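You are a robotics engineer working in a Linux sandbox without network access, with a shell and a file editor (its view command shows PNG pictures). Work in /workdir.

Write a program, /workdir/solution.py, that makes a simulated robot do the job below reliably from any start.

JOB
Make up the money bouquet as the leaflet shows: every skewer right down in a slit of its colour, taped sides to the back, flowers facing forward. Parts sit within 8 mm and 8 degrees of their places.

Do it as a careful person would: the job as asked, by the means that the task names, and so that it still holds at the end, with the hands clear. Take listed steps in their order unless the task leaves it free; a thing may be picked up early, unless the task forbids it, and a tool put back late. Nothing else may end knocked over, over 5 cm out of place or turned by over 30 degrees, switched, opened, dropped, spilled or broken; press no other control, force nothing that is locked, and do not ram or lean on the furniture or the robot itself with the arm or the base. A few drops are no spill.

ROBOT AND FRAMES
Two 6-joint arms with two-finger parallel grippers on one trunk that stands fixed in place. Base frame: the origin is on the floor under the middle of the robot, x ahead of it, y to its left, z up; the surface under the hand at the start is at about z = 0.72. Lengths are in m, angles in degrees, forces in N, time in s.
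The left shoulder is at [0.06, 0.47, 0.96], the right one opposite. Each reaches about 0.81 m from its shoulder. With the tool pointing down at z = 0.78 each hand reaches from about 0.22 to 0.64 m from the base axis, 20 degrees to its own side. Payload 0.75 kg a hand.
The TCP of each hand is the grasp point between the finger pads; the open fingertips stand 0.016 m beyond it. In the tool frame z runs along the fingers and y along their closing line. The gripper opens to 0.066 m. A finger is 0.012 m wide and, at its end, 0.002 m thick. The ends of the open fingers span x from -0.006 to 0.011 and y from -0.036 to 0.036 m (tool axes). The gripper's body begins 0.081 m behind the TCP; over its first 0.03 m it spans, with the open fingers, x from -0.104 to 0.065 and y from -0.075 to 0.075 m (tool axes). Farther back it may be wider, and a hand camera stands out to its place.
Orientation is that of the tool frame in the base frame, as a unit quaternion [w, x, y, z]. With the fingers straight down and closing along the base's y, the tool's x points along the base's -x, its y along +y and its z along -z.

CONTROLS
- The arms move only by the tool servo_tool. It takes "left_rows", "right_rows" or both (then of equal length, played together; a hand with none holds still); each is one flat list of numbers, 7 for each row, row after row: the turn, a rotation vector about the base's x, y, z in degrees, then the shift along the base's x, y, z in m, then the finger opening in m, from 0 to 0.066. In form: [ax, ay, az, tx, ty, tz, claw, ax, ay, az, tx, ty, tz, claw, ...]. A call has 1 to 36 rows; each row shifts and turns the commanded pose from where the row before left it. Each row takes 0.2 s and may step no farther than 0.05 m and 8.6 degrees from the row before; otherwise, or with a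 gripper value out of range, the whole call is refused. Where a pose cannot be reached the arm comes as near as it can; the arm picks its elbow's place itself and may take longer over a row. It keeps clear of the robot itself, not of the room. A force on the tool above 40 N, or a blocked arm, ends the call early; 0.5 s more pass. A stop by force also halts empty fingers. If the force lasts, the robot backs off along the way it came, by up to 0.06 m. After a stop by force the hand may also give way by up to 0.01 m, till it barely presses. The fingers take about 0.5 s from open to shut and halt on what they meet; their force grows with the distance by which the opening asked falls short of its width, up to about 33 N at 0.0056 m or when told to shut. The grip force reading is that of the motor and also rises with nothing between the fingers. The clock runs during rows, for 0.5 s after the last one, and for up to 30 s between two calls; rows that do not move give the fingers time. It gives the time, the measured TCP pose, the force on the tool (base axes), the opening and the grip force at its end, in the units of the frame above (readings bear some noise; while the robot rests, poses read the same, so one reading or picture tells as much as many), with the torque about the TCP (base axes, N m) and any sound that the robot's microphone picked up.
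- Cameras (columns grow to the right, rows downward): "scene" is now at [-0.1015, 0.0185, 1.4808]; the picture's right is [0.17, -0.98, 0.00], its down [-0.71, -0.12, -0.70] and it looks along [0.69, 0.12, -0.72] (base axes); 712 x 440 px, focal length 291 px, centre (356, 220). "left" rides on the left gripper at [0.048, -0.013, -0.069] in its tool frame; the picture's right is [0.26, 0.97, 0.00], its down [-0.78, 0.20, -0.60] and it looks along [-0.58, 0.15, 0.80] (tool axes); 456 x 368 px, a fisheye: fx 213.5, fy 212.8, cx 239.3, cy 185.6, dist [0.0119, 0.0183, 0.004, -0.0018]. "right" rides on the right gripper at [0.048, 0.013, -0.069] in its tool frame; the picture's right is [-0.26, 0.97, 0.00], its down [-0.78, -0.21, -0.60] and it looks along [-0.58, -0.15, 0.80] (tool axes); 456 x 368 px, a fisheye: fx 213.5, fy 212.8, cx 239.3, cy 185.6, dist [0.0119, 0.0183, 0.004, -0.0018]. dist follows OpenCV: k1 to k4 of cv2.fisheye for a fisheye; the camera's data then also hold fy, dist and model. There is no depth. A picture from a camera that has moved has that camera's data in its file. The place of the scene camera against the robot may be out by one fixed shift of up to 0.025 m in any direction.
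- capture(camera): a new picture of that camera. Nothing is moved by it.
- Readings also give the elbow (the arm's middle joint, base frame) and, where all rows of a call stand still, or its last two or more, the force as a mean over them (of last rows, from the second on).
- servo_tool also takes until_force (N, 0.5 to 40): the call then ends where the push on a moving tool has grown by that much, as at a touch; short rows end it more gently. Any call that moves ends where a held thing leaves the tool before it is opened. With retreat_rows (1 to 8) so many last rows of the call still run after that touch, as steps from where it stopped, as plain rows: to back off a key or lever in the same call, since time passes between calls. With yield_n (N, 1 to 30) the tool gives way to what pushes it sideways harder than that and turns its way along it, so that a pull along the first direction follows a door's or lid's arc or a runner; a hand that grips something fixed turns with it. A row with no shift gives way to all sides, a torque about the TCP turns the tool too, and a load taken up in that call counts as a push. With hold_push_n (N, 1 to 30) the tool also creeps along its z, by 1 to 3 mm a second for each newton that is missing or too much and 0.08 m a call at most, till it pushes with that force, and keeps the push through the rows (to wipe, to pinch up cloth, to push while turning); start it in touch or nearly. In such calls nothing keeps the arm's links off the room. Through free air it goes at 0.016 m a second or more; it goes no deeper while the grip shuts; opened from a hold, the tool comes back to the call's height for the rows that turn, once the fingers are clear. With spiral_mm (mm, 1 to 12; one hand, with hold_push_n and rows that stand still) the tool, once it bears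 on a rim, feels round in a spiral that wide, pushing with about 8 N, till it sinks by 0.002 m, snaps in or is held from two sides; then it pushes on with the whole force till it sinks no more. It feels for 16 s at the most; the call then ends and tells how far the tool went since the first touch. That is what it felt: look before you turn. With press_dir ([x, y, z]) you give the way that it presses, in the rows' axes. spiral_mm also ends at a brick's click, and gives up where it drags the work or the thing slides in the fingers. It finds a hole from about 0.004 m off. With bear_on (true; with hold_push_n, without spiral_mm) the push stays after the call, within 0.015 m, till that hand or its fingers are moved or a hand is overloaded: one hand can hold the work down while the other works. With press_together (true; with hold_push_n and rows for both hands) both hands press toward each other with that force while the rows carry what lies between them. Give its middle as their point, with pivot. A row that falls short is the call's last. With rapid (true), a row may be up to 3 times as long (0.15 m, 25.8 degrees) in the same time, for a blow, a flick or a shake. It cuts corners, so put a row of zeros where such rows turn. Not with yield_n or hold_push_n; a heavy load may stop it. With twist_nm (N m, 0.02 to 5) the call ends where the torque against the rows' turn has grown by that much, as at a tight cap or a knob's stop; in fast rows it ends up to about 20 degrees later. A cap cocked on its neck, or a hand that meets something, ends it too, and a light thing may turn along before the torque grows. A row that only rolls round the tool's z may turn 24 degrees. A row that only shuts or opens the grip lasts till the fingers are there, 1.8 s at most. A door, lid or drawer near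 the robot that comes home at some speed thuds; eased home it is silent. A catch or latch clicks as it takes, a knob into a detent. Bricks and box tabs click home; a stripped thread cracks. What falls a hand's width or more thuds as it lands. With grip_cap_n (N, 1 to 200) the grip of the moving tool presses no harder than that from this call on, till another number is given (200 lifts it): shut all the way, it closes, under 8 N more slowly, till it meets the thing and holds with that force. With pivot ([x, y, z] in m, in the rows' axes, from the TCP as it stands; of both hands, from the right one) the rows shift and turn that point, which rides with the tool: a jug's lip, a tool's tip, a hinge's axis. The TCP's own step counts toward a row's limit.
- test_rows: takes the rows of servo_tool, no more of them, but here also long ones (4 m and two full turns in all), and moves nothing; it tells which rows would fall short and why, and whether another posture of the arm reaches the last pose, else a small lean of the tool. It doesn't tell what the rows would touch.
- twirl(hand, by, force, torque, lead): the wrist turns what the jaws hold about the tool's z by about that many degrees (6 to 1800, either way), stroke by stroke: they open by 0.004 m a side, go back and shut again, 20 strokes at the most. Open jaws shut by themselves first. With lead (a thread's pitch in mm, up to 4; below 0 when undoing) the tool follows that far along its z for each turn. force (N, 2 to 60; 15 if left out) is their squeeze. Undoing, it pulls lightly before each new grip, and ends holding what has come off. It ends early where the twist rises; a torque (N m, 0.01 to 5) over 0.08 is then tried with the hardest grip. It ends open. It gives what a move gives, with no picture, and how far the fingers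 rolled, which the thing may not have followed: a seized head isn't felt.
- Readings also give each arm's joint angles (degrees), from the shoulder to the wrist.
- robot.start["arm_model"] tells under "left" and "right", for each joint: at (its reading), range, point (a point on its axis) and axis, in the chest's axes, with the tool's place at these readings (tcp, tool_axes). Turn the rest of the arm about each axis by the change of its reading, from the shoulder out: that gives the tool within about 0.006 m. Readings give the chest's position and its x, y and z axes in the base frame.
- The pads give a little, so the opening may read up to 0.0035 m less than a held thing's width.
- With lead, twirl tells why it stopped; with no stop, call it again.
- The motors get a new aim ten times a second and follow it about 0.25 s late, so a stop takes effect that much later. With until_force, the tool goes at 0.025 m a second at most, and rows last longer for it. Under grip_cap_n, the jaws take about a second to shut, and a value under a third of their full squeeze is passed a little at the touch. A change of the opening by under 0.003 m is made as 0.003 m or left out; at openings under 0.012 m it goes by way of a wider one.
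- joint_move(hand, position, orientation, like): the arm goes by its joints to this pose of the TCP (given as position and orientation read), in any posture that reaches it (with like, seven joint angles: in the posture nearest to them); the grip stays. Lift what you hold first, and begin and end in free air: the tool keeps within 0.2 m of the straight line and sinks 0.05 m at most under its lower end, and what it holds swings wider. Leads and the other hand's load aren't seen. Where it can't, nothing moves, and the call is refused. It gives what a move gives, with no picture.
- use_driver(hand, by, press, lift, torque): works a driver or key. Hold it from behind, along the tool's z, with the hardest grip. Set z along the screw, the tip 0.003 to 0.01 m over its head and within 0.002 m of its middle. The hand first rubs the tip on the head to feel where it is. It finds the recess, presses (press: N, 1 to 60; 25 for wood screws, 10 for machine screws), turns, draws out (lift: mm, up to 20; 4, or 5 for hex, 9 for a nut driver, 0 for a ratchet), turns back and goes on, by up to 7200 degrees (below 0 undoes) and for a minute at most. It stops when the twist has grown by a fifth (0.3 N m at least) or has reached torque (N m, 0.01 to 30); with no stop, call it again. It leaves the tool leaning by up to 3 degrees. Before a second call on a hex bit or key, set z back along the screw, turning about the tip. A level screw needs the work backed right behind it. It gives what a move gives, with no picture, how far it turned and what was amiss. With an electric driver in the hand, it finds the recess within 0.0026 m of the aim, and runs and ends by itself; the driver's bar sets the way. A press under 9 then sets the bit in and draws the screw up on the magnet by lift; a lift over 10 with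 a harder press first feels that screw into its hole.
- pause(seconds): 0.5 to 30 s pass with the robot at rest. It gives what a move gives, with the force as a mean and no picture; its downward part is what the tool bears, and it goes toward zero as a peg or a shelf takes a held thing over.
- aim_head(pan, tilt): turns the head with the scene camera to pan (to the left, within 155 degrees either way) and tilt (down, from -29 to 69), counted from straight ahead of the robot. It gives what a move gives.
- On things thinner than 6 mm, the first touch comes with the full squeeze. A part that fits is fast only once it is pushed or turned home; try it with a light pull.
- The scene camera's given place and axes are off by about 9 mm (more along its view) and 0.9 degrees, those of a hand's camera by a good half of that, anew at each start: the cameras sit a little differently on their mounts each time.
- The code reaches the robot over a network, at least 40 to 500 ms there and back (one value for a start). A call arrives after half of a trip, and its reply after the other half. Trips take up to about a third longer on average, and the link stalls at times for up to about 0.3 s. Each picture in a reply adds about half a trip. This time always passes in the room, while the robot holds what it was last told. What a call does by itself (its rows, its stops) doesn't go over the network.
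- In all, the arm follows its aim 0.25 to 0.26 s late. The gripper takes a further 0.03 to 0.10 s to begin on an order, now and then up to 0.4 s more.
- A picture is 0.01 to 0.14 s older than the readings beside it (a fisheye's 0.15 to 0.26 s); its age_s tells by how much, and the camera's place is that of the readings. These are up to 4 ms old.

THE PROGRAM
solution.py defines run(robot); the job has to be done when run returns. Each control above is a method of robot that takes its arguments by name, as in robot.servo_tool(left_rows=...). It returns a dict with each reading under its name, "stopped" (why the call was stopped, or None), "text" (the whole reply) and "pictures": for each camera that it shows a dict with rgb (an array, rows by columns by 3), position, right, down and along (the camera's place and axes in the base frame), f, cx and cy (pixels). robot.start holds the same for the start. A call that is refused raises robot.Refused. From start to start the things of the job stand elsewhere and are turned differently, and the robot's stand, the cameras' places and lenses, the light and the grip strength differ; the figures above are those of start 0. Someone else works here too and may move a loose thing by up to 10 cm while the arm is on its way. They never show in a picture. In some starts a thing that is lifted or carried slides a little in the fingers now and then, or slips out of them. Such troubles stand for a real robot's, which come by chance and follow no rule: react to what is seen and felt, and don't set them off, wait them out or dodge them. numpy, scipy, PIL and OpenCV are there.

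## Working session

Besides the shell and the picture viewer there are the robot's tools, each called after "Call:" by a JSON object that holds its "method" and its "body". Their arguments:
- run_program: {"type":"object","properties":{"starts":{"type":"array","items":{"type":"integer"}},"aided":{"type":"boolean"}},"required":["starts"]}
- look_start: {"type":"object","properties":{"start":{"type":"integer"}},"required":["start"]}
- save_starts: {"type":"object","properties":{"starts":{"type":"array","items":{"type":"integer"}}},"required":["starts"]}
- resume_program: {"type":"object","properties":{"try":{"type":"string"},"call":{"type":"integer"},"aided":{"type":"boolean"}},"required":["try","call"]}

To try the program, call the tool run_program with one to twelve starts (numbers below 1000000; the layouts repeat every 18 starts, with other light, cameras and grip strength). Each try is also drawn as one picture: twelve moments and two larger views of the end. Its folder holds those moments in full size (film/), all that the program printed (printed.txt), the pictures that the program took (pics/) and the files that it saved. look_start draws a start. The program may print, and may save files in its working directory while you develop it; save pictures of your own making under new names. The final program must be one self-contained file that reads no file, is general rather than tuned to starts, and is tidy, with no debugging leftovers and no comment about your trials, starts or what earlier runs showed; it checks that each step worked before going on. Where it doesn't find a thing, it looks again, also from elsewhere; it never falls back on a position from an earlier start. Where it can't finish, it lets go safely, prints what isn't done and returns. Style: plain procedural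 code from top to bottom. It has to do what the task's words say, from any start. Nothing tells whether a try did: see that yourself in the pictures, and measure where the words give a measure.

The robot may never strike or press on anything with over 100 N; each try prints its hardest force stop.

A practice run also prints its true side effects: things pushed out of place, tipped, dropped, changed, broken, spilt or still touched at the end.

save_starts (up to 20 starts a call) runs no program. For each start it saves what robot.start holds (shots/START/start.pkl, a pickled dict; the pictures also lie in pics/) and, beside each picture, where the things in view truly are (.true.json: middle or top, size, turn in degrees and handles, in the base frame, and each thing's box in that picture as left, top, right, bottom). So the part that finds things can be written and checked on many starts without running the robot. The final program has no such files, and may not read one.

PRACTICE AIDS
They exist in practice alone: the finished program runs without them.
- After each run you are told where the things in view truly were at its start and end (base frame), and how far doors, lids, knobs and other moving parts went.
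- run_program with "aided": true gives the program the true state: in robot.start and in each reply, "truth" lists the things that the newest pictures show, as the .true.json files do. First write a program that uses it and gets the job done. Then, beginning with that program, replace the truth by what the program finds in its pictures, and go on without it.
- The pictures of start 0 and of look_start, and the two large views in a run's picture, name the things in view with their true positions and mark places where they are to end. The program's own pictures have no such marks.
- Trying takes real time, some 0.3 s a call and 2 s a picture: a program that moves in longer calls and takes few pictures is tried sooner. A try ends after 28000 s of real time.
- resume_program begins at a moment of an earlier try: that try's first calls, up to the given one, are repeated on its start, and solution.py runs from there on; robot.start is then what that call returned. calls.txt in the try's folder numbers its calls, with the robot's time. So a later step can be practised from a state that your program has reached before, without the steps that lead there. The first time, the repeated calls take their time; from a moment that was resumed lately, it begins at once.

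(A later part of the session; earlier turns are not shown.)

```bash
cd /workdir && cat src/h_find.py dev/dbg.py dev/x8.py dev/mk.sh dev/sv.py
```

```text
# ---------------------------------------------------------------- finding the parts

# Each kind's telling colour (see chroma), its spread, and the stretch of the part that shows it.
TINTS = {'note': (0.22, -0.08, 0.15, 0.15, 0.13, 0.2), 'wafers': (0.12, 1.7, 0.17, 0.8, 0.1, 0.18),
         'crackers': (-0.3, 0.2, 0.16, 0.14, 0.096, 0.165), 'sweet': (0.25, -0.37, 0.14, 0.14, 0.12, 0.145),
         'owl': (-0.08, -0.36, 0.13, 0.14, 0.095, 0.115), 'greeting': (-0.47, -0.33, 0.2, 0.14, 0.085, 0.125),
         'red daisy': (1.05, -0.08, 0.35, 0.22, 0.08, 0.12), 'orange daisy': (0.43, 0.9, 0.16, 0.33, 0.08, 0.12)}
WOOD = (0.34, 0.33, 0.16, 0.14)


def like_tint(pic, colours, tint):
    a, b = chroma(pic, colours)
    return np.float32(np.exp(-((a - tint[0]) / tint[2]) ** 2 - ((b - tint[1]) / tint[3]) ** 2))


def in_frame(pic, points):
    """Which points lie in the picture, and not behind the camera's own fingers."""
    pixels, (rows, columns) = project(pic, points), pic['image'].shape[:2]
    ahead = unit(points - pic['camera'][:3, 3]) @ pic['camera'][:3, 2] > 0.5
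    inside = (pixels > 0).all(-1) & (pixels < (columns - 1, rows - 1)).all(-1)
    return ahead & inside & (sample(pic['open'], pixels) > 0.5)


def table_grid(cell, height):
    return apply(W['plate'], level_grid(0.28, 0.48, cell) + (0, 0, height))


def upright_sticks(pictures):
    """Places, at the racks' height, where views from several sides all show an upright skewer."""
    grid, views = table_grid(0.002, -RACK_DROP).reshape(-1, 3), []
    for pic in pictures:
        like = np.float32(like_stick(pic, pic['image'], 'note'))
        stripes = np.maximum(cv2.GaussianBlur(like, (0, 0), 1.2) - cv2.GaussianBlur(like, (0, 0), 5), 0)
        votes = np.mean([np.minimum(sample(stripes, project(pic, grid + UP * z)) / 0.12, 1) for z in (0.008, 0.017, 0.026)], 0)
        way = grid - pic['camera'][:3, 3]
        slant = norm(way[:, :2]) / norm(way)
        views.append([votes ** 2 * slant * (way @ pic['camera'][:3, 2] > 0), unit(way[:, :2]), pic['camera'][:2, 3]])
    found = []
    while len(found) < 16:
        xx, yy, xy = [sum(votes * way[:, i] * way[:, j] for votes, way, _ in views) for i, j in ((0, 0), (1, 1), (0, 1))]
        crossing = (xx + yy) / 2 - np.hypot((xx - yy) / 2, xy)
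        best = crossing.argmax()
        if crossing[best] < 0.08:
            break
        found.append((grid[best], crossing[best]))
        for view in views:
            aside = abs((grid[:, :2] - view[2]) @ (view[1][best] @ ((0, 1), (-1, 0))))
            view[0] = view[0] * np.where(aside < 0.007, 0.25, 1) * (norm(grid - grid[best]) > 0.025)
    return found


def body_match(kind, T, pictures):
    """How well the pictures show a kind's colour where a part at pose T would have it."""
    y, z = np.meshgrid(np.linspace(-0.42, 0.42, 9) * KINDS[kind][3], np.linspace(*TINTS[kind][4:], 9))
    points, shares = apply(T, np.stack([0 * y + STICK_HALF[0] - KINDS[kind][4] / 2, y, z], -1)), [(0, 0.5)]
    for pic in pictures:
        way, seen = points[4, 4] - pic['camera'][:3, 3], in_frame(pic, points)
        if unit(way) @ T[:3, 0] > 0.3 and seen.mean() > 0.5:
            like = like_tint(pic, sample(pic['image'], project(pic, points[seen])), TINTS[kind])
            shares.append((like.mean(), unit(way) @ T[:3, 0] * 0.3 / norm(way)))
    return np.average([share for share, _ in shares], weights=[weight for _, weight in shares])


def standing_parts(pictures, kinds):
    """Poses for parts of these kinds that stand in racks; None for each that is not seen."""
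    sticks = [(frame(W['plate'][:3, :3], spot - UP * RACK_DEPTH), strength) for spot, strength in upright_sticks(pictures)]
    match = {kind: [np.sqrt(body_match(kind, T, pictures)) for T, _ in sticks] for kind in set(kinds)}
    score = np.array([match[kind] for kind in kinds]) * [min(strength / 0.4, 1) ** 0.5 for _, strength in sticks]
    poses = [None] * len(kinds)
    for row, column in zip(*linear_sum_assignment(score, maximize=True)):
        if score[row, column] > 0.15:
            poses[row] = sticks[column][0]
    return poses


def rack_boxes(pictures, spots):
    """Boxes for the wooden racks in which skewers stand at these places."""
    cell = 0.004
    grid, wood, seen = table_grid(cell, -RACK_DROP), 0, 0.1
    for pic in pictures:
        way = grid - pic['camera'][:3, 3]
        weight = in_frame(pic, grid) * np.maximum(-unit(way)[..., 2], 0) ** 2 * 0.3 / norm(way)
        wood = wood + weight * (like_tint(pic, sample(pic['image'], project(pic, grid)), WOOD) > 0.25)
        seen = seen + weight
    solid = ndimage.binary_opening(ndimage.binary_closing(wood / seen > 0.45, iterations=3), iterations=3)
    patches, flat, boxes = ndimage.label(solid)[0], apply(inverse(W['plate']), grid), []
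    spots = apply(inverse(W['plate']), np.reshape(spots, (-1, 3)))
    for side in (-1, 1):
        own = spots[spots[:, 1] * side > 0]
        near = np.unique(patches[cdist(flat.reshape(-1, 3), own).min(1, initial=1).reshape(solid.shape) < 0.02])
        points = np.vstack([flat[np.isin(patches, near[near > 0])], own - 0.018, own + 0.018])
        if len(points):
            boxes.append(box(W['plate'], (*points[:, :2].min(0) - cell, -0.1), (*points[:, :2].max(0) + cell, -RACK_DROP)))
    return boxes


def colour_spots(pictures, kind):
    """Places low over the table where views from several sides show a kind's colour, best first."""
    grid = np.concatenate([table_grid(0.008, z).reshape(-1, 3) for z in np.arange(0.008 - TABLE_DROP, 0.03, 0.012)])
    crossing = np.zeros((len(grid), 3, 3))
    for pic in pictures:
        like, way = like_tint(pic, pic['image'], TINTS[kind]), grid - pic['camera'][:3, 3]
        pixels = project(pic, grid)
        size = np.clip(np.log2(0.008 * pic['f'] / norm(way)), 1, 4)
        votes = sum(sample(cv2.GaussianBlur(like, (0, 0), 2 ** k), pixels) * np.maximum(1 - abs(size - k), 0) for k in (1, 2, 3, 4))
        hit = (votes > 0.08) & (way @ pic['camera'][:3, 2] > 0)
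        crossing[hit] += votes[hit, None, None] * (np.eye(3) - unit(way[hit])[:, :, None] * unit(way[hit])[:, None])
    score, spots = np.linalg.eigvalsh(crossing)[:, 0], []
    score[norm(apply(inverse(W['plate']), grid) / (0.045, 0.06, 0.02)) < 1] = 0
    while len(spots) < 3 and score.max() > 0.04:
        spots.append((grid[score.argmax()], score.max()))
        score[norm(grid - spots[-1][0]) < 0.05] = 0
    return spots


def lying_pose(pictures, kind, centre):
    """How well a skewer is seen to run out from a body at centre, and the part's pose for the best direction."""
    _, length, body, _, _ = KINDS[kind]
    reach, best = (length + body) / 2, (0, None)
    heading, pitch = [v.ravel() for v in np.meshgrid(np.arange(0, 360, 3), np.arange(-24, 25, 8))]
    R = spin(2, heading) @ spin(1, -90 + pitch)
    line = centre + UP * 0.005 + R[:, None, :, 2] * (np.linspace(0.004, body - 0.01, 12) - reach)[:, None]
    score, seen = 0, 0.5
    for pic in pictures:
        like = np.float32(like_stick(pic, pic['image'], kind))
        stripes = cv2.dilate(cv2.GaussianBlur(like, (0, 0), 1.5) - cv2.GaussianBlur(like, (0, 0), 9), np.ones((5, 5)))
        weight = in_frame(pic, line) * 0.3 / norm(centre - pic['camera'][:3, 3])
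        score, seen = score + weight * np.clip(sample(stripes, project(pic, line)), 0, 0.3), seen + weight
    score = (score / seen).mean(1) * (1 - abs(pitch) / 200) * (line[:, 0, 2] > W['plate'][2, 3] - TABLE_DROP - 0.008)
    best = score.argmax()
    return score[best], frame(R[best], centre + UP * 0.005 - reach * R[best, :, 2])


# ---- development wrappers
import builtins, pickle, time, copy
np.set_printoptions(precision=1, suppress=True, linewidth=200)
LAST={}
LOGF=open('log.txt','w'); REC=[]
def log(*a): builtins.print(*a,file=LOGF,flush=True)
_follow=follow
def follow(hand,path,step=0.03,**o):
    b=joints(hand); ok=_follow(hand,path,step,**o); r=W['reply']
    REC.append(('move',hand,b,path[-1],W['command'][hand],W['motors'][hand],W['way'][hand].copy(),W['offset'][hand].copy(),r[hand+'_force'],r[hand+'_torque'],ok))
    T=forward(hand,path[-1])
    if W.get('verbose',1) or not ok: log('  mv',hand[0],'t',r['time'],'to',T[:3,3]*1000,'err',(tool(hand)[:3,3]-T[:3,3])*1000,np.degrees(rotvec(tool(hand)[:3,:3]@T[:3,:3].T)),'F',r[hand+'_force'],'w',r[hand+'_opening'],r.get('sound',''),'' if ok else ('STOP',r['stopped'],[r[k] for k in r if 'out of reach' in k]))
    return ok
_picture=picture; PICS=[]
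def picture(name):
    p=_picture(name); p['index']=sum(r[0]=='pic' for r in REC)
    REC.append(('pic',name,p['camera'].copy(),{h:tool(h) for h in HANDS},dict(claws={h:W['reply'][h+'_opening'] for h in HANDS},motors={h:W['motors'][h].copy() for h in HANDS},truth=LAST.get('truth'),parts=copy.deepcopy(W.get('parts')),note=W.get('doing'),plate=W.get('plate'))))
    return p
def truth(cam='scene',key=''):
    r=W['robot'].capture(camera=cam); REC.append(('pic',cam,None,{h:tool(h) for h in HANDS},r.get('truth')))
    return [t for t in r.get('truth',[]) if key in t['name']]
def brief(t): return (t['name'][:8],t['centre'],t['yaw'],t['tilt'],t['foot_top_z'])
def dump(): pickle.dump((REC,{k:v for k,v in W.items() if k not in('robot','reply')}),open('rec.pkl','wb'))
class Spy:
    def __init__(s,r): s.r=r; s.start=r.start; s.Refused=r.Refused
    def call(s,k,a):
        try: return getattr(s.r,k)(**a)
        except s.Refused as e: log('REFUSED',k,str(e)[:300]); raise
    def __getattr__(s,k):
        def f(**a):
            r=s.call(k,a); LAST['calls']=LAST.get('calls',0)+1
            if k=='capture': LAST['truth']=r.get('truth')
            if r.get('sound'): log('SOUND',r.get('time'),r['sound'])
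            return r
        return f
def run(robot):
    try: experiment(Spy(robot))
    except Exception:
        import traceback; log(traceback.format_exc())
    finally: dump()
def near(cam,key,p):
    t=truth(cam,key)
    return brief(min(t,key=lambda t:norm(np.subtract(t['centre'],p)*[1,1,0.2]))) if t else None

NAMES={'banknote':'note','yellow w':'wafers','green cr':'crackers','purple sweet on':'sweet','black ow':'owl','blue gre':'greeting','red silk':'red daisy','orange s':'orange daisy'}
def kind_of(t): return next((v for k,v in NAMES.items() if t['name'].startswith(k) and 'carton' not in t['name']),None)
def true_part(t):
    kind=kind_of(t)
    if not kind: return None
    _,L,b,w,th=KINDS[kind]
    R=spin(2,t['yaw']+90)@spin(1,-t['tilt'] if t['tilt']>30 else 0)
    return dict(kind=kind,hand=None,sunk=RACK_DEPTH*(t['tilt']<30),slit=None,pose=frame(R,t['centre'])@frame(p=(th/2-0.0012,0,-L/2)))
def vs_truth(part,tr=None):
    tr=[t for t in (tr or LAST.get('truth') or []) if kind_of(t)==part['kind']]
    if not tr: return 'no truth'
    _,L,b,w,th=KINDS[part['kind']]; T=pose_of(part); c=apply(T,(0.0012-th/2,0,L/2)); t=min(tr,key=lambda t:norm(t['centre']-c))
    return 'true-est %s tilt %d/%.0f yaw %d z0 %.0f'%((t['centre']-c)*1000,t['tilt'],np.degrees(np.arccos(T[2,2])),t['yaw'],t['foot_top_z'][0]*1000)
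def gname(g):
    G=g['G']; z=G[:3,2]
    return '%s(s%.0f,%s%.0f,%s)'%(g['style'],g['height']*1000,'p' if g['style']!='face' else 'a',np.degrees(np.arctan2(-z[2],z[0] if g['style']!='face' else z[1])),'u' if G[2,0]<0 else 'f')
def checkpoint(tag=''):
    n=LAST.get('calls',0); REC.append(('check',n,copy.deepcopy({k:v for k,v in W.items() if k not in('robot','reply','grasps')}))); log('CHECK',n,tag,'t',W['reply']['time'],'real %.0f cpu %.0f'%(time.time()-T0,time.process_time()))
T0=time.time()
def wrap(name,after):
    f=globals()[name]
    def g(*a,**k):
        r=f(*a,**k); after(r,*a,**k); return r
    globals()[name]=g
def after_find(r,pic,T,kind,span,reach,swing):
    REC.append(('find',pic['index'],pic['camera'].copy(),T.copy(),kind,span,reach,swing,r))
wrap('find_stick',after_find)
def after_fit(r,kind,T,s,*a):
    d=gap(T,r[0]); log('   fit',len(s),'rot',np.degrees(d[:3]),'tip',d[3:]*1000,'sd %.1f %.1f'%(r[1]*1000,r[2]*1000),''.join(str(len(ways)) for _,ways in s))
wrap('fit_stick',after_fit)
wrap('examine',lambda r,part,hand,*a,**k: log('  examine',hand[0],r,'pic',sum(x[0]=='pic' for x in REC)-1,vs_truth(part)))
wrap('grip',lambda r,hand,o,**k: o<0.001 and not k and log('  grip',hand[0],r,W['reply'][hand+'_gripper_force']))
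TIPS=[]
wrap('tip_in',lambda r,slit,part: TIPS.append(r*1000))
_enter=enter
def enter(part,slit):
    TIPS.clear(); r=_enter(part,slit); log('  enter',r,*TIPS,'F',W['reply'][part['hand']+'_force']); return r
_home=home_in
def home_in(hand,*a,**k):
    n=LAST['calls']; r=_home(hand,*a,**k); log('  home',hand[0],LAST['calls']-n,r*1000); return r
_by=by_joints
def by_joints(hand,q):
    b=joints(hand); t=W['reply']['time']; ok=_by(hand,q)
    if W.get('verbose',1) or not ok or abs(joints(hand)-q).max()>0.03: log('  jm',hand[0],ok,'%.1fs'%(W['reply']['time']-t),np.degrees(q-b),'err',np.degrees(joints(hand)-q),W['reply']['stopped'])
    return ok
def seat(part,slit,depth):
    hand, S = part['hand'], slit_frame(slit)
    def tell(tag):
        picture(OTHER[hand]); d=gap(S,pose_of(part)); r=W['reply']
        tr=[t for t in LAST['truth'] if kind_of(t)==part['kind']]; _,L,b,w,th=KINDS[part['kind']]; c=apply(pose_of(part),(0.0012-th/2,0,L/2))
        t=min(tr,key=lambda t:norm(t['centre']-c)); rel=apply(inverse(S),np.add(t['centre'],(0.002,-0.001,0.005)))-(0.0012-th/2,0,L/2)
        log('   ',tag,'tip',d[3:]*1000,'rot',np.degrees(d[:3]),'F',S[:3,:3].T@r[hand+'_force'],'M',np.round(100*S[:3,:3].T@r[hand+'_torque']),'w',r[hand+'_opening'],'TRUE',rel*1000,t['centre'],t['tilt'],t['yaw'],t['foot_top_z'][0])
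    def push(depth,most):
        aim=tip_in(slit,part)[2]
        while True:
            tip=tip_in(slit,part); down=min(0.007,tip[2]+depth,aim-tip[2]+most)
            if down<0.0015: break
            g=part['hold']@frame(); spot=apply(inverse(S),tool(hand)[:3,3])-apply(inverse(part['hold']),(0,0,0))
            creep(hand,S[:3,:3]@(*(-0.6*spot[:2]),-down)); aim-=down; tell('push')
    log('  depth',depth); tell('in'); push(depth+0.004,0.012)
    for k in range(2):
        grip(hand,loose(part['kind'],part['grasp']),grip_cap_n=200); tell('open')
        glide(hand,over(part,slit,-depth+0.028),learn=0); home_in(hand,over(part,slit,-depth+0.012),-S[:3,2],(0.007,),within=0.0015); tell('up')
        grip(hand,0,grip_cap_n=6); grip(hand,0); tell('shut'); push(depth,0.012)
    part.update(pose=raised(S, -0.036), hand=None, sunk=SLIT_DEPTH, slit=slit)
    let_go(hand, loose(part['kind'], part['grasp']), 0.05); tell('end')
def experiment(robot):
    wake(robot); W['verbose']=0; W.update(STATE); W['grasps']={k:grasps(k) for k in KINDS}; P=W['plate']
    for h in HANDS: by_joints(h,joints(h)); grip(h,0.04)
    W['parts']=sorted([p for p in map(true_part,robot.start['truth']) if p],key=lambda p:p['pose'][0,3])
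    W['racks']=[box(P,(-0.162,-0.32,-0.1),(0.12,-0.205,-0.045)),box(P,(-0.162,0.215,-0.1),(0.12,0.3,-0.045)),box(P,(-0.25,0.37,-0.1),(0.3,1,0.06))]
    for slit in range(12):
        checkpoint(slit)
        part=next(p for p in W['parts'] if KINDS[p['kind']][0]==SLITS[slit][0] and p['slit'] is None)
        ins=ways_in(part,slit); cost,hand,chain=best_pick(part,slit,ins)
        park(OTHER[hand]); grip(hand,0.04); examine(part,hand,0.004,0.03)
        cost,hand,chain=best_pick(part,slit,ins); log('SLIT',slit,part['kind'],hand,'%.1f'%cost,' > '.join(map(gname,chain)))
        park(OTHER[hand]); pick_up(part,hand,chain[0])
        for takes in chain[1:]: pass_on(part,takes)
        put_in(part,slit); picture('scene')
_tip=tip_in
#!/bin/bash
cd /workdir; cat src/*.py dev/dbg.py "$@" > solution.py; python3 -m py_compile solution.py
"""sv.py RUN: survey detection against truth"""
exec(open('/workdir/dev/lib.py').read()); np.set_printoptions(precision=0)
for run in sys.argv[1:]:
    P=recpics(run); n=next((i for i,p in enumerate(P) if p['extra'].get('parts')),len(P)); P=P[:n]; tp=true_parts(P); pics=[p for p in P if p['name']!='scene']
    for p in pics: p['camera']=tool_pose(p['name'],p['extra']['motors'][p['name']])@camera_in_tool(p['name'])
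    t0=time.time(); st=upright_sticks(pics); print(run,len(pics),'%.1fs'%(time.time()-t0))
    for spot,s in st:
        q=min(tp,key=lambda q:norm(q['pose'][:2,3]-spot[:2])); T=frame(W['plate'][:3,:3],spot-UP*RACK_DEPTH)
        print(' %.2f'%s,(spot-W['plate'][:3,3])[:2]*1000,q['kind'],(spot-q['pose'][:3,3])[:2]*1000,np.array([100*body_match(k,T,pics)**0.5 for k in list(KINDS)[:6]]))
    kinds=['note']*5+list(KINDS)[1:6]; poses=standing_parts(pics,kinds)
    print([None if T is None else round(1000*min(norm(q['pose'][:2,3]-T[:2,3]) for q in tp if q['kind']==k)) for k,T in zip(kinds,poses)])
    for T,h in rack_boxes(pics,[T[:3,3]+UP*RACK_DEPTH for T in poses if T is not None]): c=apply(inverse(W['plate']),T[:3,3]); print('rack',(c-h)[:2]*1000,(c+h)[:2]*1000)
    for k in list(KINDS)[6:]:
        t0=time.time(); q=next((q for q in tp if q['kind']==k),None)
        for spot,s in colour_spots(pics,k):
            sc,T=lying_pose(pics,k,spot); print(k,'%.2f stem %.2f'%(s,sc),q and (spot-apply(q['pose'],(-0.006,0,0.1)))*1000,q and np.r_[np.degrees(gap(q['pose'],T)[:3]),gap(q['pose'],T)[3:]*1000],'%.1fs'%(time.time()-t0))
```

```bash
cd /workdir && cat dev/lib.py dev/pv.py dev/zoom.py dev/x6.py dev/state.py; ls runs | tail -20; ls shots | head -30; ls start0 start0/pics
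```

```text
import sys,glob,json,pickle,time
_src=''.join(open(f).read() for f in sorted(glob.glob('/workdir/src/*.py')))
open('/tmp/all_src.py','w').write(_src)
exec(compile(_src,'/tmp/all_src.py','exec'))
from PIL import Image
np.set_printoptions(precision=2,suppress=True,linewidth=200)
def load(path):
    path=path.replace('.png','').replace('.json','')
    c=json.load(open(path+'.json')); c={k:(np.array(v) if isinstance(v,list) else v) for k,v in c.items()}
    c['rgb']=np.array(Image.open(path+'.png').convert('RGB')); c['image']=c['rgb'].astype(np.float32); c['camera']=given_camera(c); c['file']=path; return c
def show(im,scale=1,out='/workdir/pics/z.png'):
    im=np.clip(im,0,255).astype(np.uint8)
    if scale!=1: im=cv2.resize(im,None,fx=scale,fy=scale,interpolation=cv2.INTER_CUBIC)
    Image.fromarray(im).save(out)
def tile(ims,cols):
    h=max(i.shape[0] for i in ims); w=max(i.shape[1] for i in ims); M=np.zeros((h*((len(ims)+cols-1)//cols),w*cols,3),np.uint8)
    for k,i in enumerate(ims):
        i=np.clip(i,0,255); i=np.dstack([i]*3) if i.ndim==2 else i
        M[(k//cols)*h:(k//cols)*h+i.shape[0],(k%cols)*w:(k%cols)*w+i.shape[1]]=i
    return M
def dots(im,uv,col,scale=1,r=1):
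    for u in np.reshape(uv,(-1,2)):
        if np.all(abs(u)<3000): cv2.circle(im,tuple(np.round(((u+0.5)*scale-0.5)*16).astype(int)),r*16,col,-1,cv2.LINE_AA,4)
def big(pic,scale): return cv2.resize(pic['rgb'],None,fx=scale,fy=scale,interpolation=cv2.INTER_CUBIC)
def runlog(run):
    """(pic file, last reply) pairs from an xlib log"""
    L=pickle.load(open(f'/workdir/runs/{run}/log.pkl','rb')); files=[f for f in sorted(glob.glob(f'/workdir/runs/{run}/pics/*.png')) if '/000_' not in f]
    out=[]; last=None
    for t,r in L:
        if t=='move': last=r
        if t.startswith('cap'): out.append((files[len(out)],last))
    return out
def fresh(start):
    s=pickle.load(open(f'/workdir/shots/{start}/start.pkl','rb'))
    W.update(offset={h:np.zeros(6) for h in HANDS},mount_error={h:np.zeros(6) for h in HANDS},views=[],mount={h:inverse(forward(h,read_joints(s,h)))@given_camera(s['pictures'][h]) for h in HANDS})
    return s
def recpics(run):
    """pictures of a dbg run, with calibrated cameras and both tool poses"""
    run=glob.glob(f'/workdir/runs/{run}*')[0]; REC,w=pickle.load(open(run+'/rec.pkl','rb')); W.update(w)
    files=[f for f in sorted(glob.glob(run+'/pics/*.png'),key=lambda f:int(f.split('/')[-1].split('_')[0])) if '/000_' not in f]; out=[]
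    for f,r in zip(files,[r for r in REC if r[0]=='pic']):
        p=load(f); p['name']=r[1]; p['tools']=r[3]; p['extra']=r[4]
        if r[2] is not None: p['camera']=r[2]
        elif r[1] in HANDS: p['camera']=r[3][r[1]]@camera_in_tool(r[1])
        p['open']=unhidden(p,r[1],(r[4].get('claws') or {}).get(r[1],0.04)) if r[1] in HANDS else np.ones(p['image'].shape[:2],np.float32)
        out.append(p)
    return out
def rectify(p,T,xr,yr,cell,tick=0.02):
    """plane z=0 of frame T; columns x, rows -y"""
    X,Y=np.meshgrid(np.arange(*xr,cell),np.arange(yr[1],yr[0],-cell)); im=sample(p['image'],project(p,apply(T,np.dstack([X,Y,0*X])))); im=np.ascontiguousarray((255*(np.clip(im,0,255)/255)**0.6).astype(np.uint8)); ov=im.copy()
    for x in np.arange(np.ceil(xr[0]/tick)*tick,xr[1],tick): u=int(round((x-xr[0])/cell)); cv2.line(ov,(u,0),(u,9999),(255,255,0) if abs(x)<1e-6 else (0,255,255),1); cv2.putText(im,'%d'%round(x*1000),(u+1,10),0,0.35,(255,0,0)); cv2.putText(ov,'%d'%round(x*1000),(u+1,10),0,0.35,(255,0,0))
    for y in np.arange(np.ceil(yr[0]/tick)*tick,yr[1],tick): v=int(round((yr[1]-y)/cell)); cv2.line(ov,(0,v),(9999,v),(255,255,0) if abs(y)<1e-6 else (0,255,255),1); cv2.putText(im,'%d'%round(y*1000),(1,v-1),0,0.35,(255,0,0)); cv2.putText(ov,'%d'%round(y*1000),(1,v-1),0,0.35,(255,0,0))
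    return cv2.addWeighted(im,0.7,ov,0.3,0)
NAMES={'banknote':'note','yellow w':'wafers','green cr':'crackers','purple sweet on':'sweet','black ow':'owl','blue gre':'greeting','red silk':'red daisy','orange s':'orange daisy'}
def truths(start):
    seen={}
    for f in glob.glob(f'/workdir/shots/{start}/pics/*.true.json'):
        t=json.load(open(f))
        for x in (t if isinstance(t,list) else t['things']): seen[x['name'],tuple(x['centre'])]=x
    return list(seen.values())
def true_part(t):
    kind=next((v for k,v in NAMES.items() if t['name'].startswith(k)),None)
    if not kind: return None
    _,L,b,w,th=KINDS[kind]
    R=spin(2,t['yaw']+90)@spin(1,-t['tilt'] if t['tilt']>30 else 0)
    return dict(kind=kind,hand=None,sunk=RACK_DEPTH*(t['tilt']<30),pose=frame(R,t['centre'])@frame(p=(th/2-0.0015,0,-L/2)))
def true_world(start):
    s=fresh(start); T=truths(start); f=next(t for t in T if t['name'].startswith('wrapped'))['centre']
    W['plate']=frame(p=(f[0]-0.049,f[1],0.8)); W['parts']=sorted([p for p in map(true_part,T) if p],key=lambda p:p['pose'][0,3]); P=W['plate']
    W['racks']=[box(P,(-0.162,-0.32,-0.1),(0.12,-0.205,-0.045)),box(P,(-0.162,0.215,-0.1),(0.12,0.3,-0.045)),box(P,(-0.25,0.37,-0.1),(0.3,1,0.06))]
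    W['motors']={h:read_joints(s,h) for h in HANDS}; W['reply']=s; return s
def gname(g):
    G=g['G']; z=G[:3,2]
    return '%s(s%.0f,%s%.0f,%s)'%(g['style'],g['height']*1000,'p' if g['style']!='face' else 'a',np.degrees(np.arctan2(-z[2],z[0] if g['style']!='face' else z[1])),'u' if G[2,0]<0 else 'f')

def true_parts(P):
    """true parts at the start, in the calibrated frame"""
    tr={}
    for p in P[::-1]:
        for t in p['extra'].get('truth') or []:
            if 'carton' not in t['name']: tr[t['name'],tuple(np.round(t['centre'],2)) if 'note' in t['name'] else 0]=t
    foot=[t for t in tr.values() if t['name'].startswith('wrapped')][0]['centre']; off=W['plate'][:3,3]-(foot[0]-0.049,foot[1],0.797)
    parts=[q for q in map(true_part,tr.values()) if q]
    for q in parts: q['pose']=shifted(q['pose'],off)
    return parts
"""pv.py RUN scale i j k..: pictures with the believed parts/slits drawn in"""
exec(open('/workdir/dev/lib.py').read())
P=recpics(sys.argv[1]); sc=float(sys.argv[2]); ims=[]
run=glob.glob(f'/workdir/runs/{sys.argv[1]}*')[0]; REC,w=pickle.load(open(run+'/rec.pkl','rb')); cams={r[1]:r[2] for r in REC if r[0]=='find'}
for i in map(int,sys.argv[3:]):
    p=P[i]; p['camera']=cams.get(i,p['camera']); im=big(p,sc); im=np.ascontiguousarray((255*(im/255)**0.75).astype(np.uint8)); e=p['extra']
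    if e.get('plate') is not None: dots(im,project(p,apply(e['plate'],[(x/1000,y/1000,0) for _,x,y,_,_ in SLITS])),(255,255,255),sc)
    for q in e['parts'] or []:
        T=p['tools'][q['hand']]@q['hold'] if q['hand'] else q['pose']; X=apply(T,[(0,0,s) for s in np.arange(0,KINDS[q['kind']][2]+1e-4,0.01)])
        if (X[0]-p['camera'][:3,3])@p['camera'][:3,2]>0: dots(im,project(p,X),(255,0,0) if q['hand'] else (0,255,0),sc)
    cv2.putText(im,str(i)+p['name'][0],(3,16),0,0.6,(255,255,0)); ims.append(im)
show(tile(ims,min(len(ims),max(1,int(1900/ims[0].shape[1])))))
"""zoom.py RUN slit half i j k..: crops round a slit"""
exec(open('/workdir/dev/lib.py').read())
P=recpics(sys.argv[1]); slit=int(sys.argv[2]); half=int(sys.argv[3]); ims=[]; sc=300//(2*half)
run=glob.glob(f'/workdir/runs/{sys.argv[1]}*')[0]; REC,w=pickle.load(open(run+'/rec.pkl','rb')); cams={r[1]:r[2] for r in REC if r[0]=='find'}
for i in map(int,sys.argv[4:]):
    p=P[i]; p['camera']=cams.get(i,p['camera']); e=p['extra']; W['plate']=e['plate']; S=slit_frame(slit); c=project(p,apply(S,(0,0,0.008))).round().astype(int)
    im=big(p,sc); im=np.ascontiguousarray((255*(im/255)**0.75).astype(np.uint8)); dots(im,project(p,S[:3,3]),(255,255,255),sc)
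    for q in e['parts'] or []:
        if q['hand']: dots(im,project(p,apply(p['tools'][q['hand']]@q['hold'],[(0,0,s) for s in np.arange(0,0.05,0.01)])),(255,0,0),sc)
    im=np.pad(im,((half*sc,)*2,(half*sc,)*2,(0,0)))[c[1]*sc:(c[1]+2*half)*sc,c[0]*sc:(c[0]+2*half)*sc].copy()
    cv2.putText(im,'%d %s'%(i,np.round(apply(inverse(S),p['camera'][:3,3])*1000).astype(int)),(3,16),0,0.5,(255,255,0)); ims.append(im)
show(tile(ims,min(len(ims),6)))
def experiment(robot):
    wake(robot); W['verbose']=0; t0=time.time()
    for h in HANDS: glide(h,shifted(tool(h),UP*0.08),0.025); grip(h,0.04)
    W['plate']=find_plate(); log(W['plate'][:3,3]*1000)
    pics=learn_the_arms(); log(len(pics),W['plate'][:3,3]*1000,np.degrees(np.arctan2(W['plate'][1,0],W['plate'][0,0])),time.time()-t0,W['reply']['time'])
    f=calibrate(); log('rms',np.sqrt(np.mean(f.fun[28:]**2)),{h:np.degrees(W['offset'][h]) for h in HANDS},{h:np.round(np.array(W['whites'][h])*100).astype(int).tolist() for h in HANDS})
    W['doing']='survey'; survey_pictures(); log(time.time()-t0,W['reply']['time'])
    for h in HANDS: park(h)
    picture('scene')
"""state.py RUN [checkpoint index] -> dev/st.py with the embedded state"""
import sys,pickle,base64,glob,zlib
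run=glob.glob(f'/workdir/runs/{sys.argv[1]}*')[0]; REC,w=pickle.load(open(run+'/rec.pkl','rb'))
if len(sys.argv)>2:
    c=[r for r in REC if r[0]=='check' and r[1]==int(sys.argv[2])][-1]; w=c[2]
else: w={k:w[k] for k in ('offset','mount_error','plate','whites','views')}
open('/workdir/dev/st.py','w').write('import base64,zlib\nSTATE=pickle.loads(zlib.decompress(base64.b64decode(%r)))\n'%base64.b64encode(zlib.compress(pickle.dumps(w))))
006_start0
007_start0
008_start0
009_start0
010_start0
011_start0
012_start0
013_start0
014_start0
015_start0
016_start0
016_start7
017_start0
018_start0
019_start0
020_start0
021_start0
022_start0
023_start0
024_start0
0
1
10
11
12
13
14
15
16
17
2
3
4
5
6
7
8
9
start0:
pics

start0/pics:
000_left.json
000_left.png
000_right.json
000_right.png
000_scene.json
000_scene.png
```

View /workdir/start0/pics/000_scene.png

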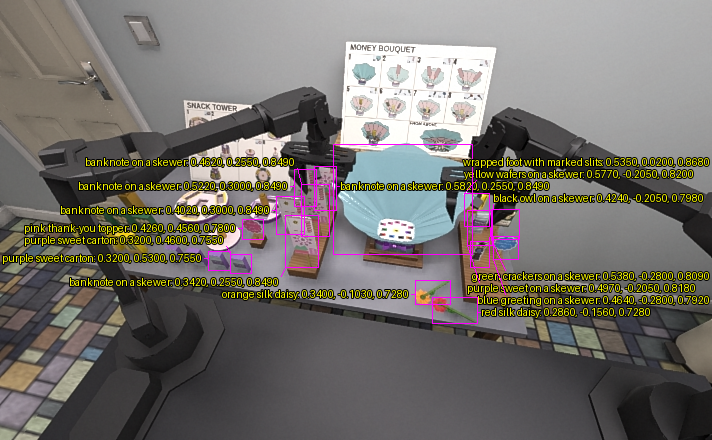

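```bash
cd /workdir && export OPENBLAS_NUM_THREADS=1 && python3 dev/sv.py 016_start0 016_start7; cat runs/016_start0/log.txt | tail -5
```

```text
016_start0 28 3.3s
 1.75 [ -65. -226.] owl [-3. -1.] [29. 10.  8.  3. 49. 21.]
 1.20 [ -25. -300.] greeting [-3.  0.] [23.  7.  5.  2. 17. 64.]
 1.15 [  15. -228.] sweet [-2. -3.] [30.  8. 12. 63.  3.  0.]
 1.03 [  57. -304.] crackers [-1. -4.] [23. 11. 30. 18.  4.  0.]
 1.02 [-143.  238.] note [0. 3.] [68.  5. 27.  9.  1.  0.]
 0.92 [  97. -226.] wafers [ 0. -1.] [18. 47. 15.  8.  3.  3.]
 0.65 [ 97. 234.] note [ 0. -1.] [65.  6. 22.  6.  4.  3.]
 0.44 [-21. 238.] note [2. 3.] [72.  6. 27. 11.  1.  0.]
 0.39 [ 35. 280.] note [-2. -0.] [76.  8. 18. 11.  1.  0.]
 0.38 [  61. -254.] crackers [ 3. 46.] [25. 17. 10. 34.  4.  1.]
 0.35 [ -4. -30.] orange daisy [103. 138.] [ 8.  4. 16.  4.  4.  5.]
 0.30 [ 203. -219.] wafers [106.   6.] [15. 19. 14.  0.  4.  4.]
 0.29 [  67. -210.] wafers [-30.  15.] [10. 36. 12.  6.  3.  3.]
 0.26 [-246.  147.] note [-102.  -88.] [0. 0. 0. 0. 0. 0.]
 0.23 [225. 201.] note [128. -34.] [15.  6. 16.  1.  4.  5.]
 0.20 [-154.  -72.] orange daisy [-48.  97.] [24. 15.  9.  9.  5.  0.]
[2, 3, 490, 1, 4, 1, 4, 3, 3, 3]
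rack [-172. -328.] [ 120. -176.]
rack [-168.  188.] [118. 312.]
red daisy 1.27 stem 0.25 [ 8. -4. -3.] [-10.   0.  -0.  -4.  -8.   1.] 0.5s
red daisy 0.11 stem 0.16 [ 8. 28. 45.] [ -4.  24.  -1.   3. -10.  37.] 0.7s
red daisy 0.06 stem 0.02 [160. 179.  57.] [121.   9.  17.  28. 159. 379.] 0.8s
orange daisy 0.81 stem 0.27 [ 4.  5. -3.] [-8.  0. -0. -4. -7.  2.] 0.5s
orange daisy 0.09 stem 0.18 [ 4. 21. 45.] [-11.  24.  -2.   3.  -0.  24.] 0.6s
orange daisy 0.07 stem 0.07 [ 260. -131.   93.] [   7.   -8.   -0.  105.  122. -268.] 0.8s
016_start7 27 2.7s
 1.19 [  16. -228.] sweet [-1. -3.] [30.  9.  7. 52.  2.  1.]
 1.15 [ -66. -223.] owl [-4.  2.] [28. 10.  6.  1. 37. 13.]
 0.94 [  55. -304.] crackers [-3. -4.] [20. 12. 26. 21.  2.  0.]
 0.92 [102. 237.] note [6. 2.] [69.  6. 25.  7.  2.  2.]
 0.90 [ -27. -300.] greeting [-5.  0.] [18.  9.  4.  1. 15. 54.]
 0.73 [  98. -231.] wafers [ 1. -6.] [14. 36. 19.  0.  2.  2.]
 0.72 [-138.  237.] note [6. 2.] [53.  6. 29.  9.  1.  0.]
 0.61 [ 109. -175.] wafers [12. 50.] [16. 10. 21.  0.  4.  3.]
 0.54 [ 198. -224.] orange daisy [ 10. -93.] [17. 14. 19.  0.  4.  3.]
 0.53 [  72. -215.] wafers [-25.  10.] [12. 28. 16.  0.  3.  2.]
 0.43 [-18. 238.] note [6. 3.] [74.  7. 25.  8.  1.  0.]
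 0.43 [-80. 277.] note [ 4. -3.] [65.  6. 18.  9.  1.  0.]
 0.40 [253. 132.] note [ 157. -103.] [21.  5. 19.  1.  4.  4.]
 0.40 [-213.  116.] note [ -70. -119.] [36.  7.  5.  1.  4.  0.]
 0.31 [-228.  468.] note [-145.  188.] [0. 0. 0. 0. 0. 0.]
 0.31 [  66. -253.] wafers [-31. -28.] [24. 19.  9. 22.  2.  1.]
[6, 5, 6, 6, 138, 6, 5, 3, 5, 5]
rack [-168. -328.] [ 122. -180.]
rack [-236.   92.] [122. 304.]
red daisy 1.07 stem 0.22 [15. -0. -3.] [-11.   0.  -0.  -4.  -4.   1.] 0.5s
red daisy 0.24 stem 0.15 [-1. -8. 45.] [-2. 24. -0.  3. -4.  1.] 0.6s
orange daisy 0.26 stem 0.10 [-22. -23.  93.] [ 91. -19. -19. 132.  99. 134.] 0.5s
orange daisy 0.07 stem 0.03 [-56. 681.  45.] [  -1.   16.   -0.   16.  377. -565.] 0.6s
  mv r t 316.3 to [490.6 -84.9 994.4] err [-112.2  204.1   -9.7] [ 40.4   5.5 -52.8] F [-1.4, -3.0, 1.2] w 0.0399  ('STOP', None, ["row 10 (row 10: the arm can't take that pose from this posture; short by 0.007 m and 3.0 degrees)"])
18 [488.5  19.2 801.6] -0.15584819573119743 190.6583559513092 326.6
rms 1.4605981956218594 {'left': array([-0.2, -0.1, -0.5, -0.2,  1.2, -2.9]), 'right': array([-0.7, -0.3, -0. ,  0.6,  1. ,  2.8])} {'left': [[99, 100, 101], [99, 100, 101], [99, 99, 101], [99, 100, 101], [99, 100, 101], [99, 100, 101], [99, 100, 101], [99, 100, 101], [99, 100, 101]], 'right': [[101, 100, 100], [101, 99, 100], [101, 99, 100], [101, 99, 100], [101, 100, 100], [101, 99, 100], [101, 100, 100]]}
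  mv r t 335.0 to [299.8 -83.3 886.2] err [209.7 208.7 197.2] [-83.  -29.8 111.2] F [-0.4, -1.2, 1.1] w 0.0399  ('STOP', None, ['row 34 (row 34: joint 4 at its end (1 is at the shoulder); short by 0.002 m and 5.0 degrees)'])
254.99011206626892 437.8
```

```bash
cd /workdir && export OPENBLAS_NUM_THREADS=1 && python3 dev/pv.py 016_start0 1 19 20 21 22 23 24 25 26 27 28 29 17
```

```text
(no output)
```

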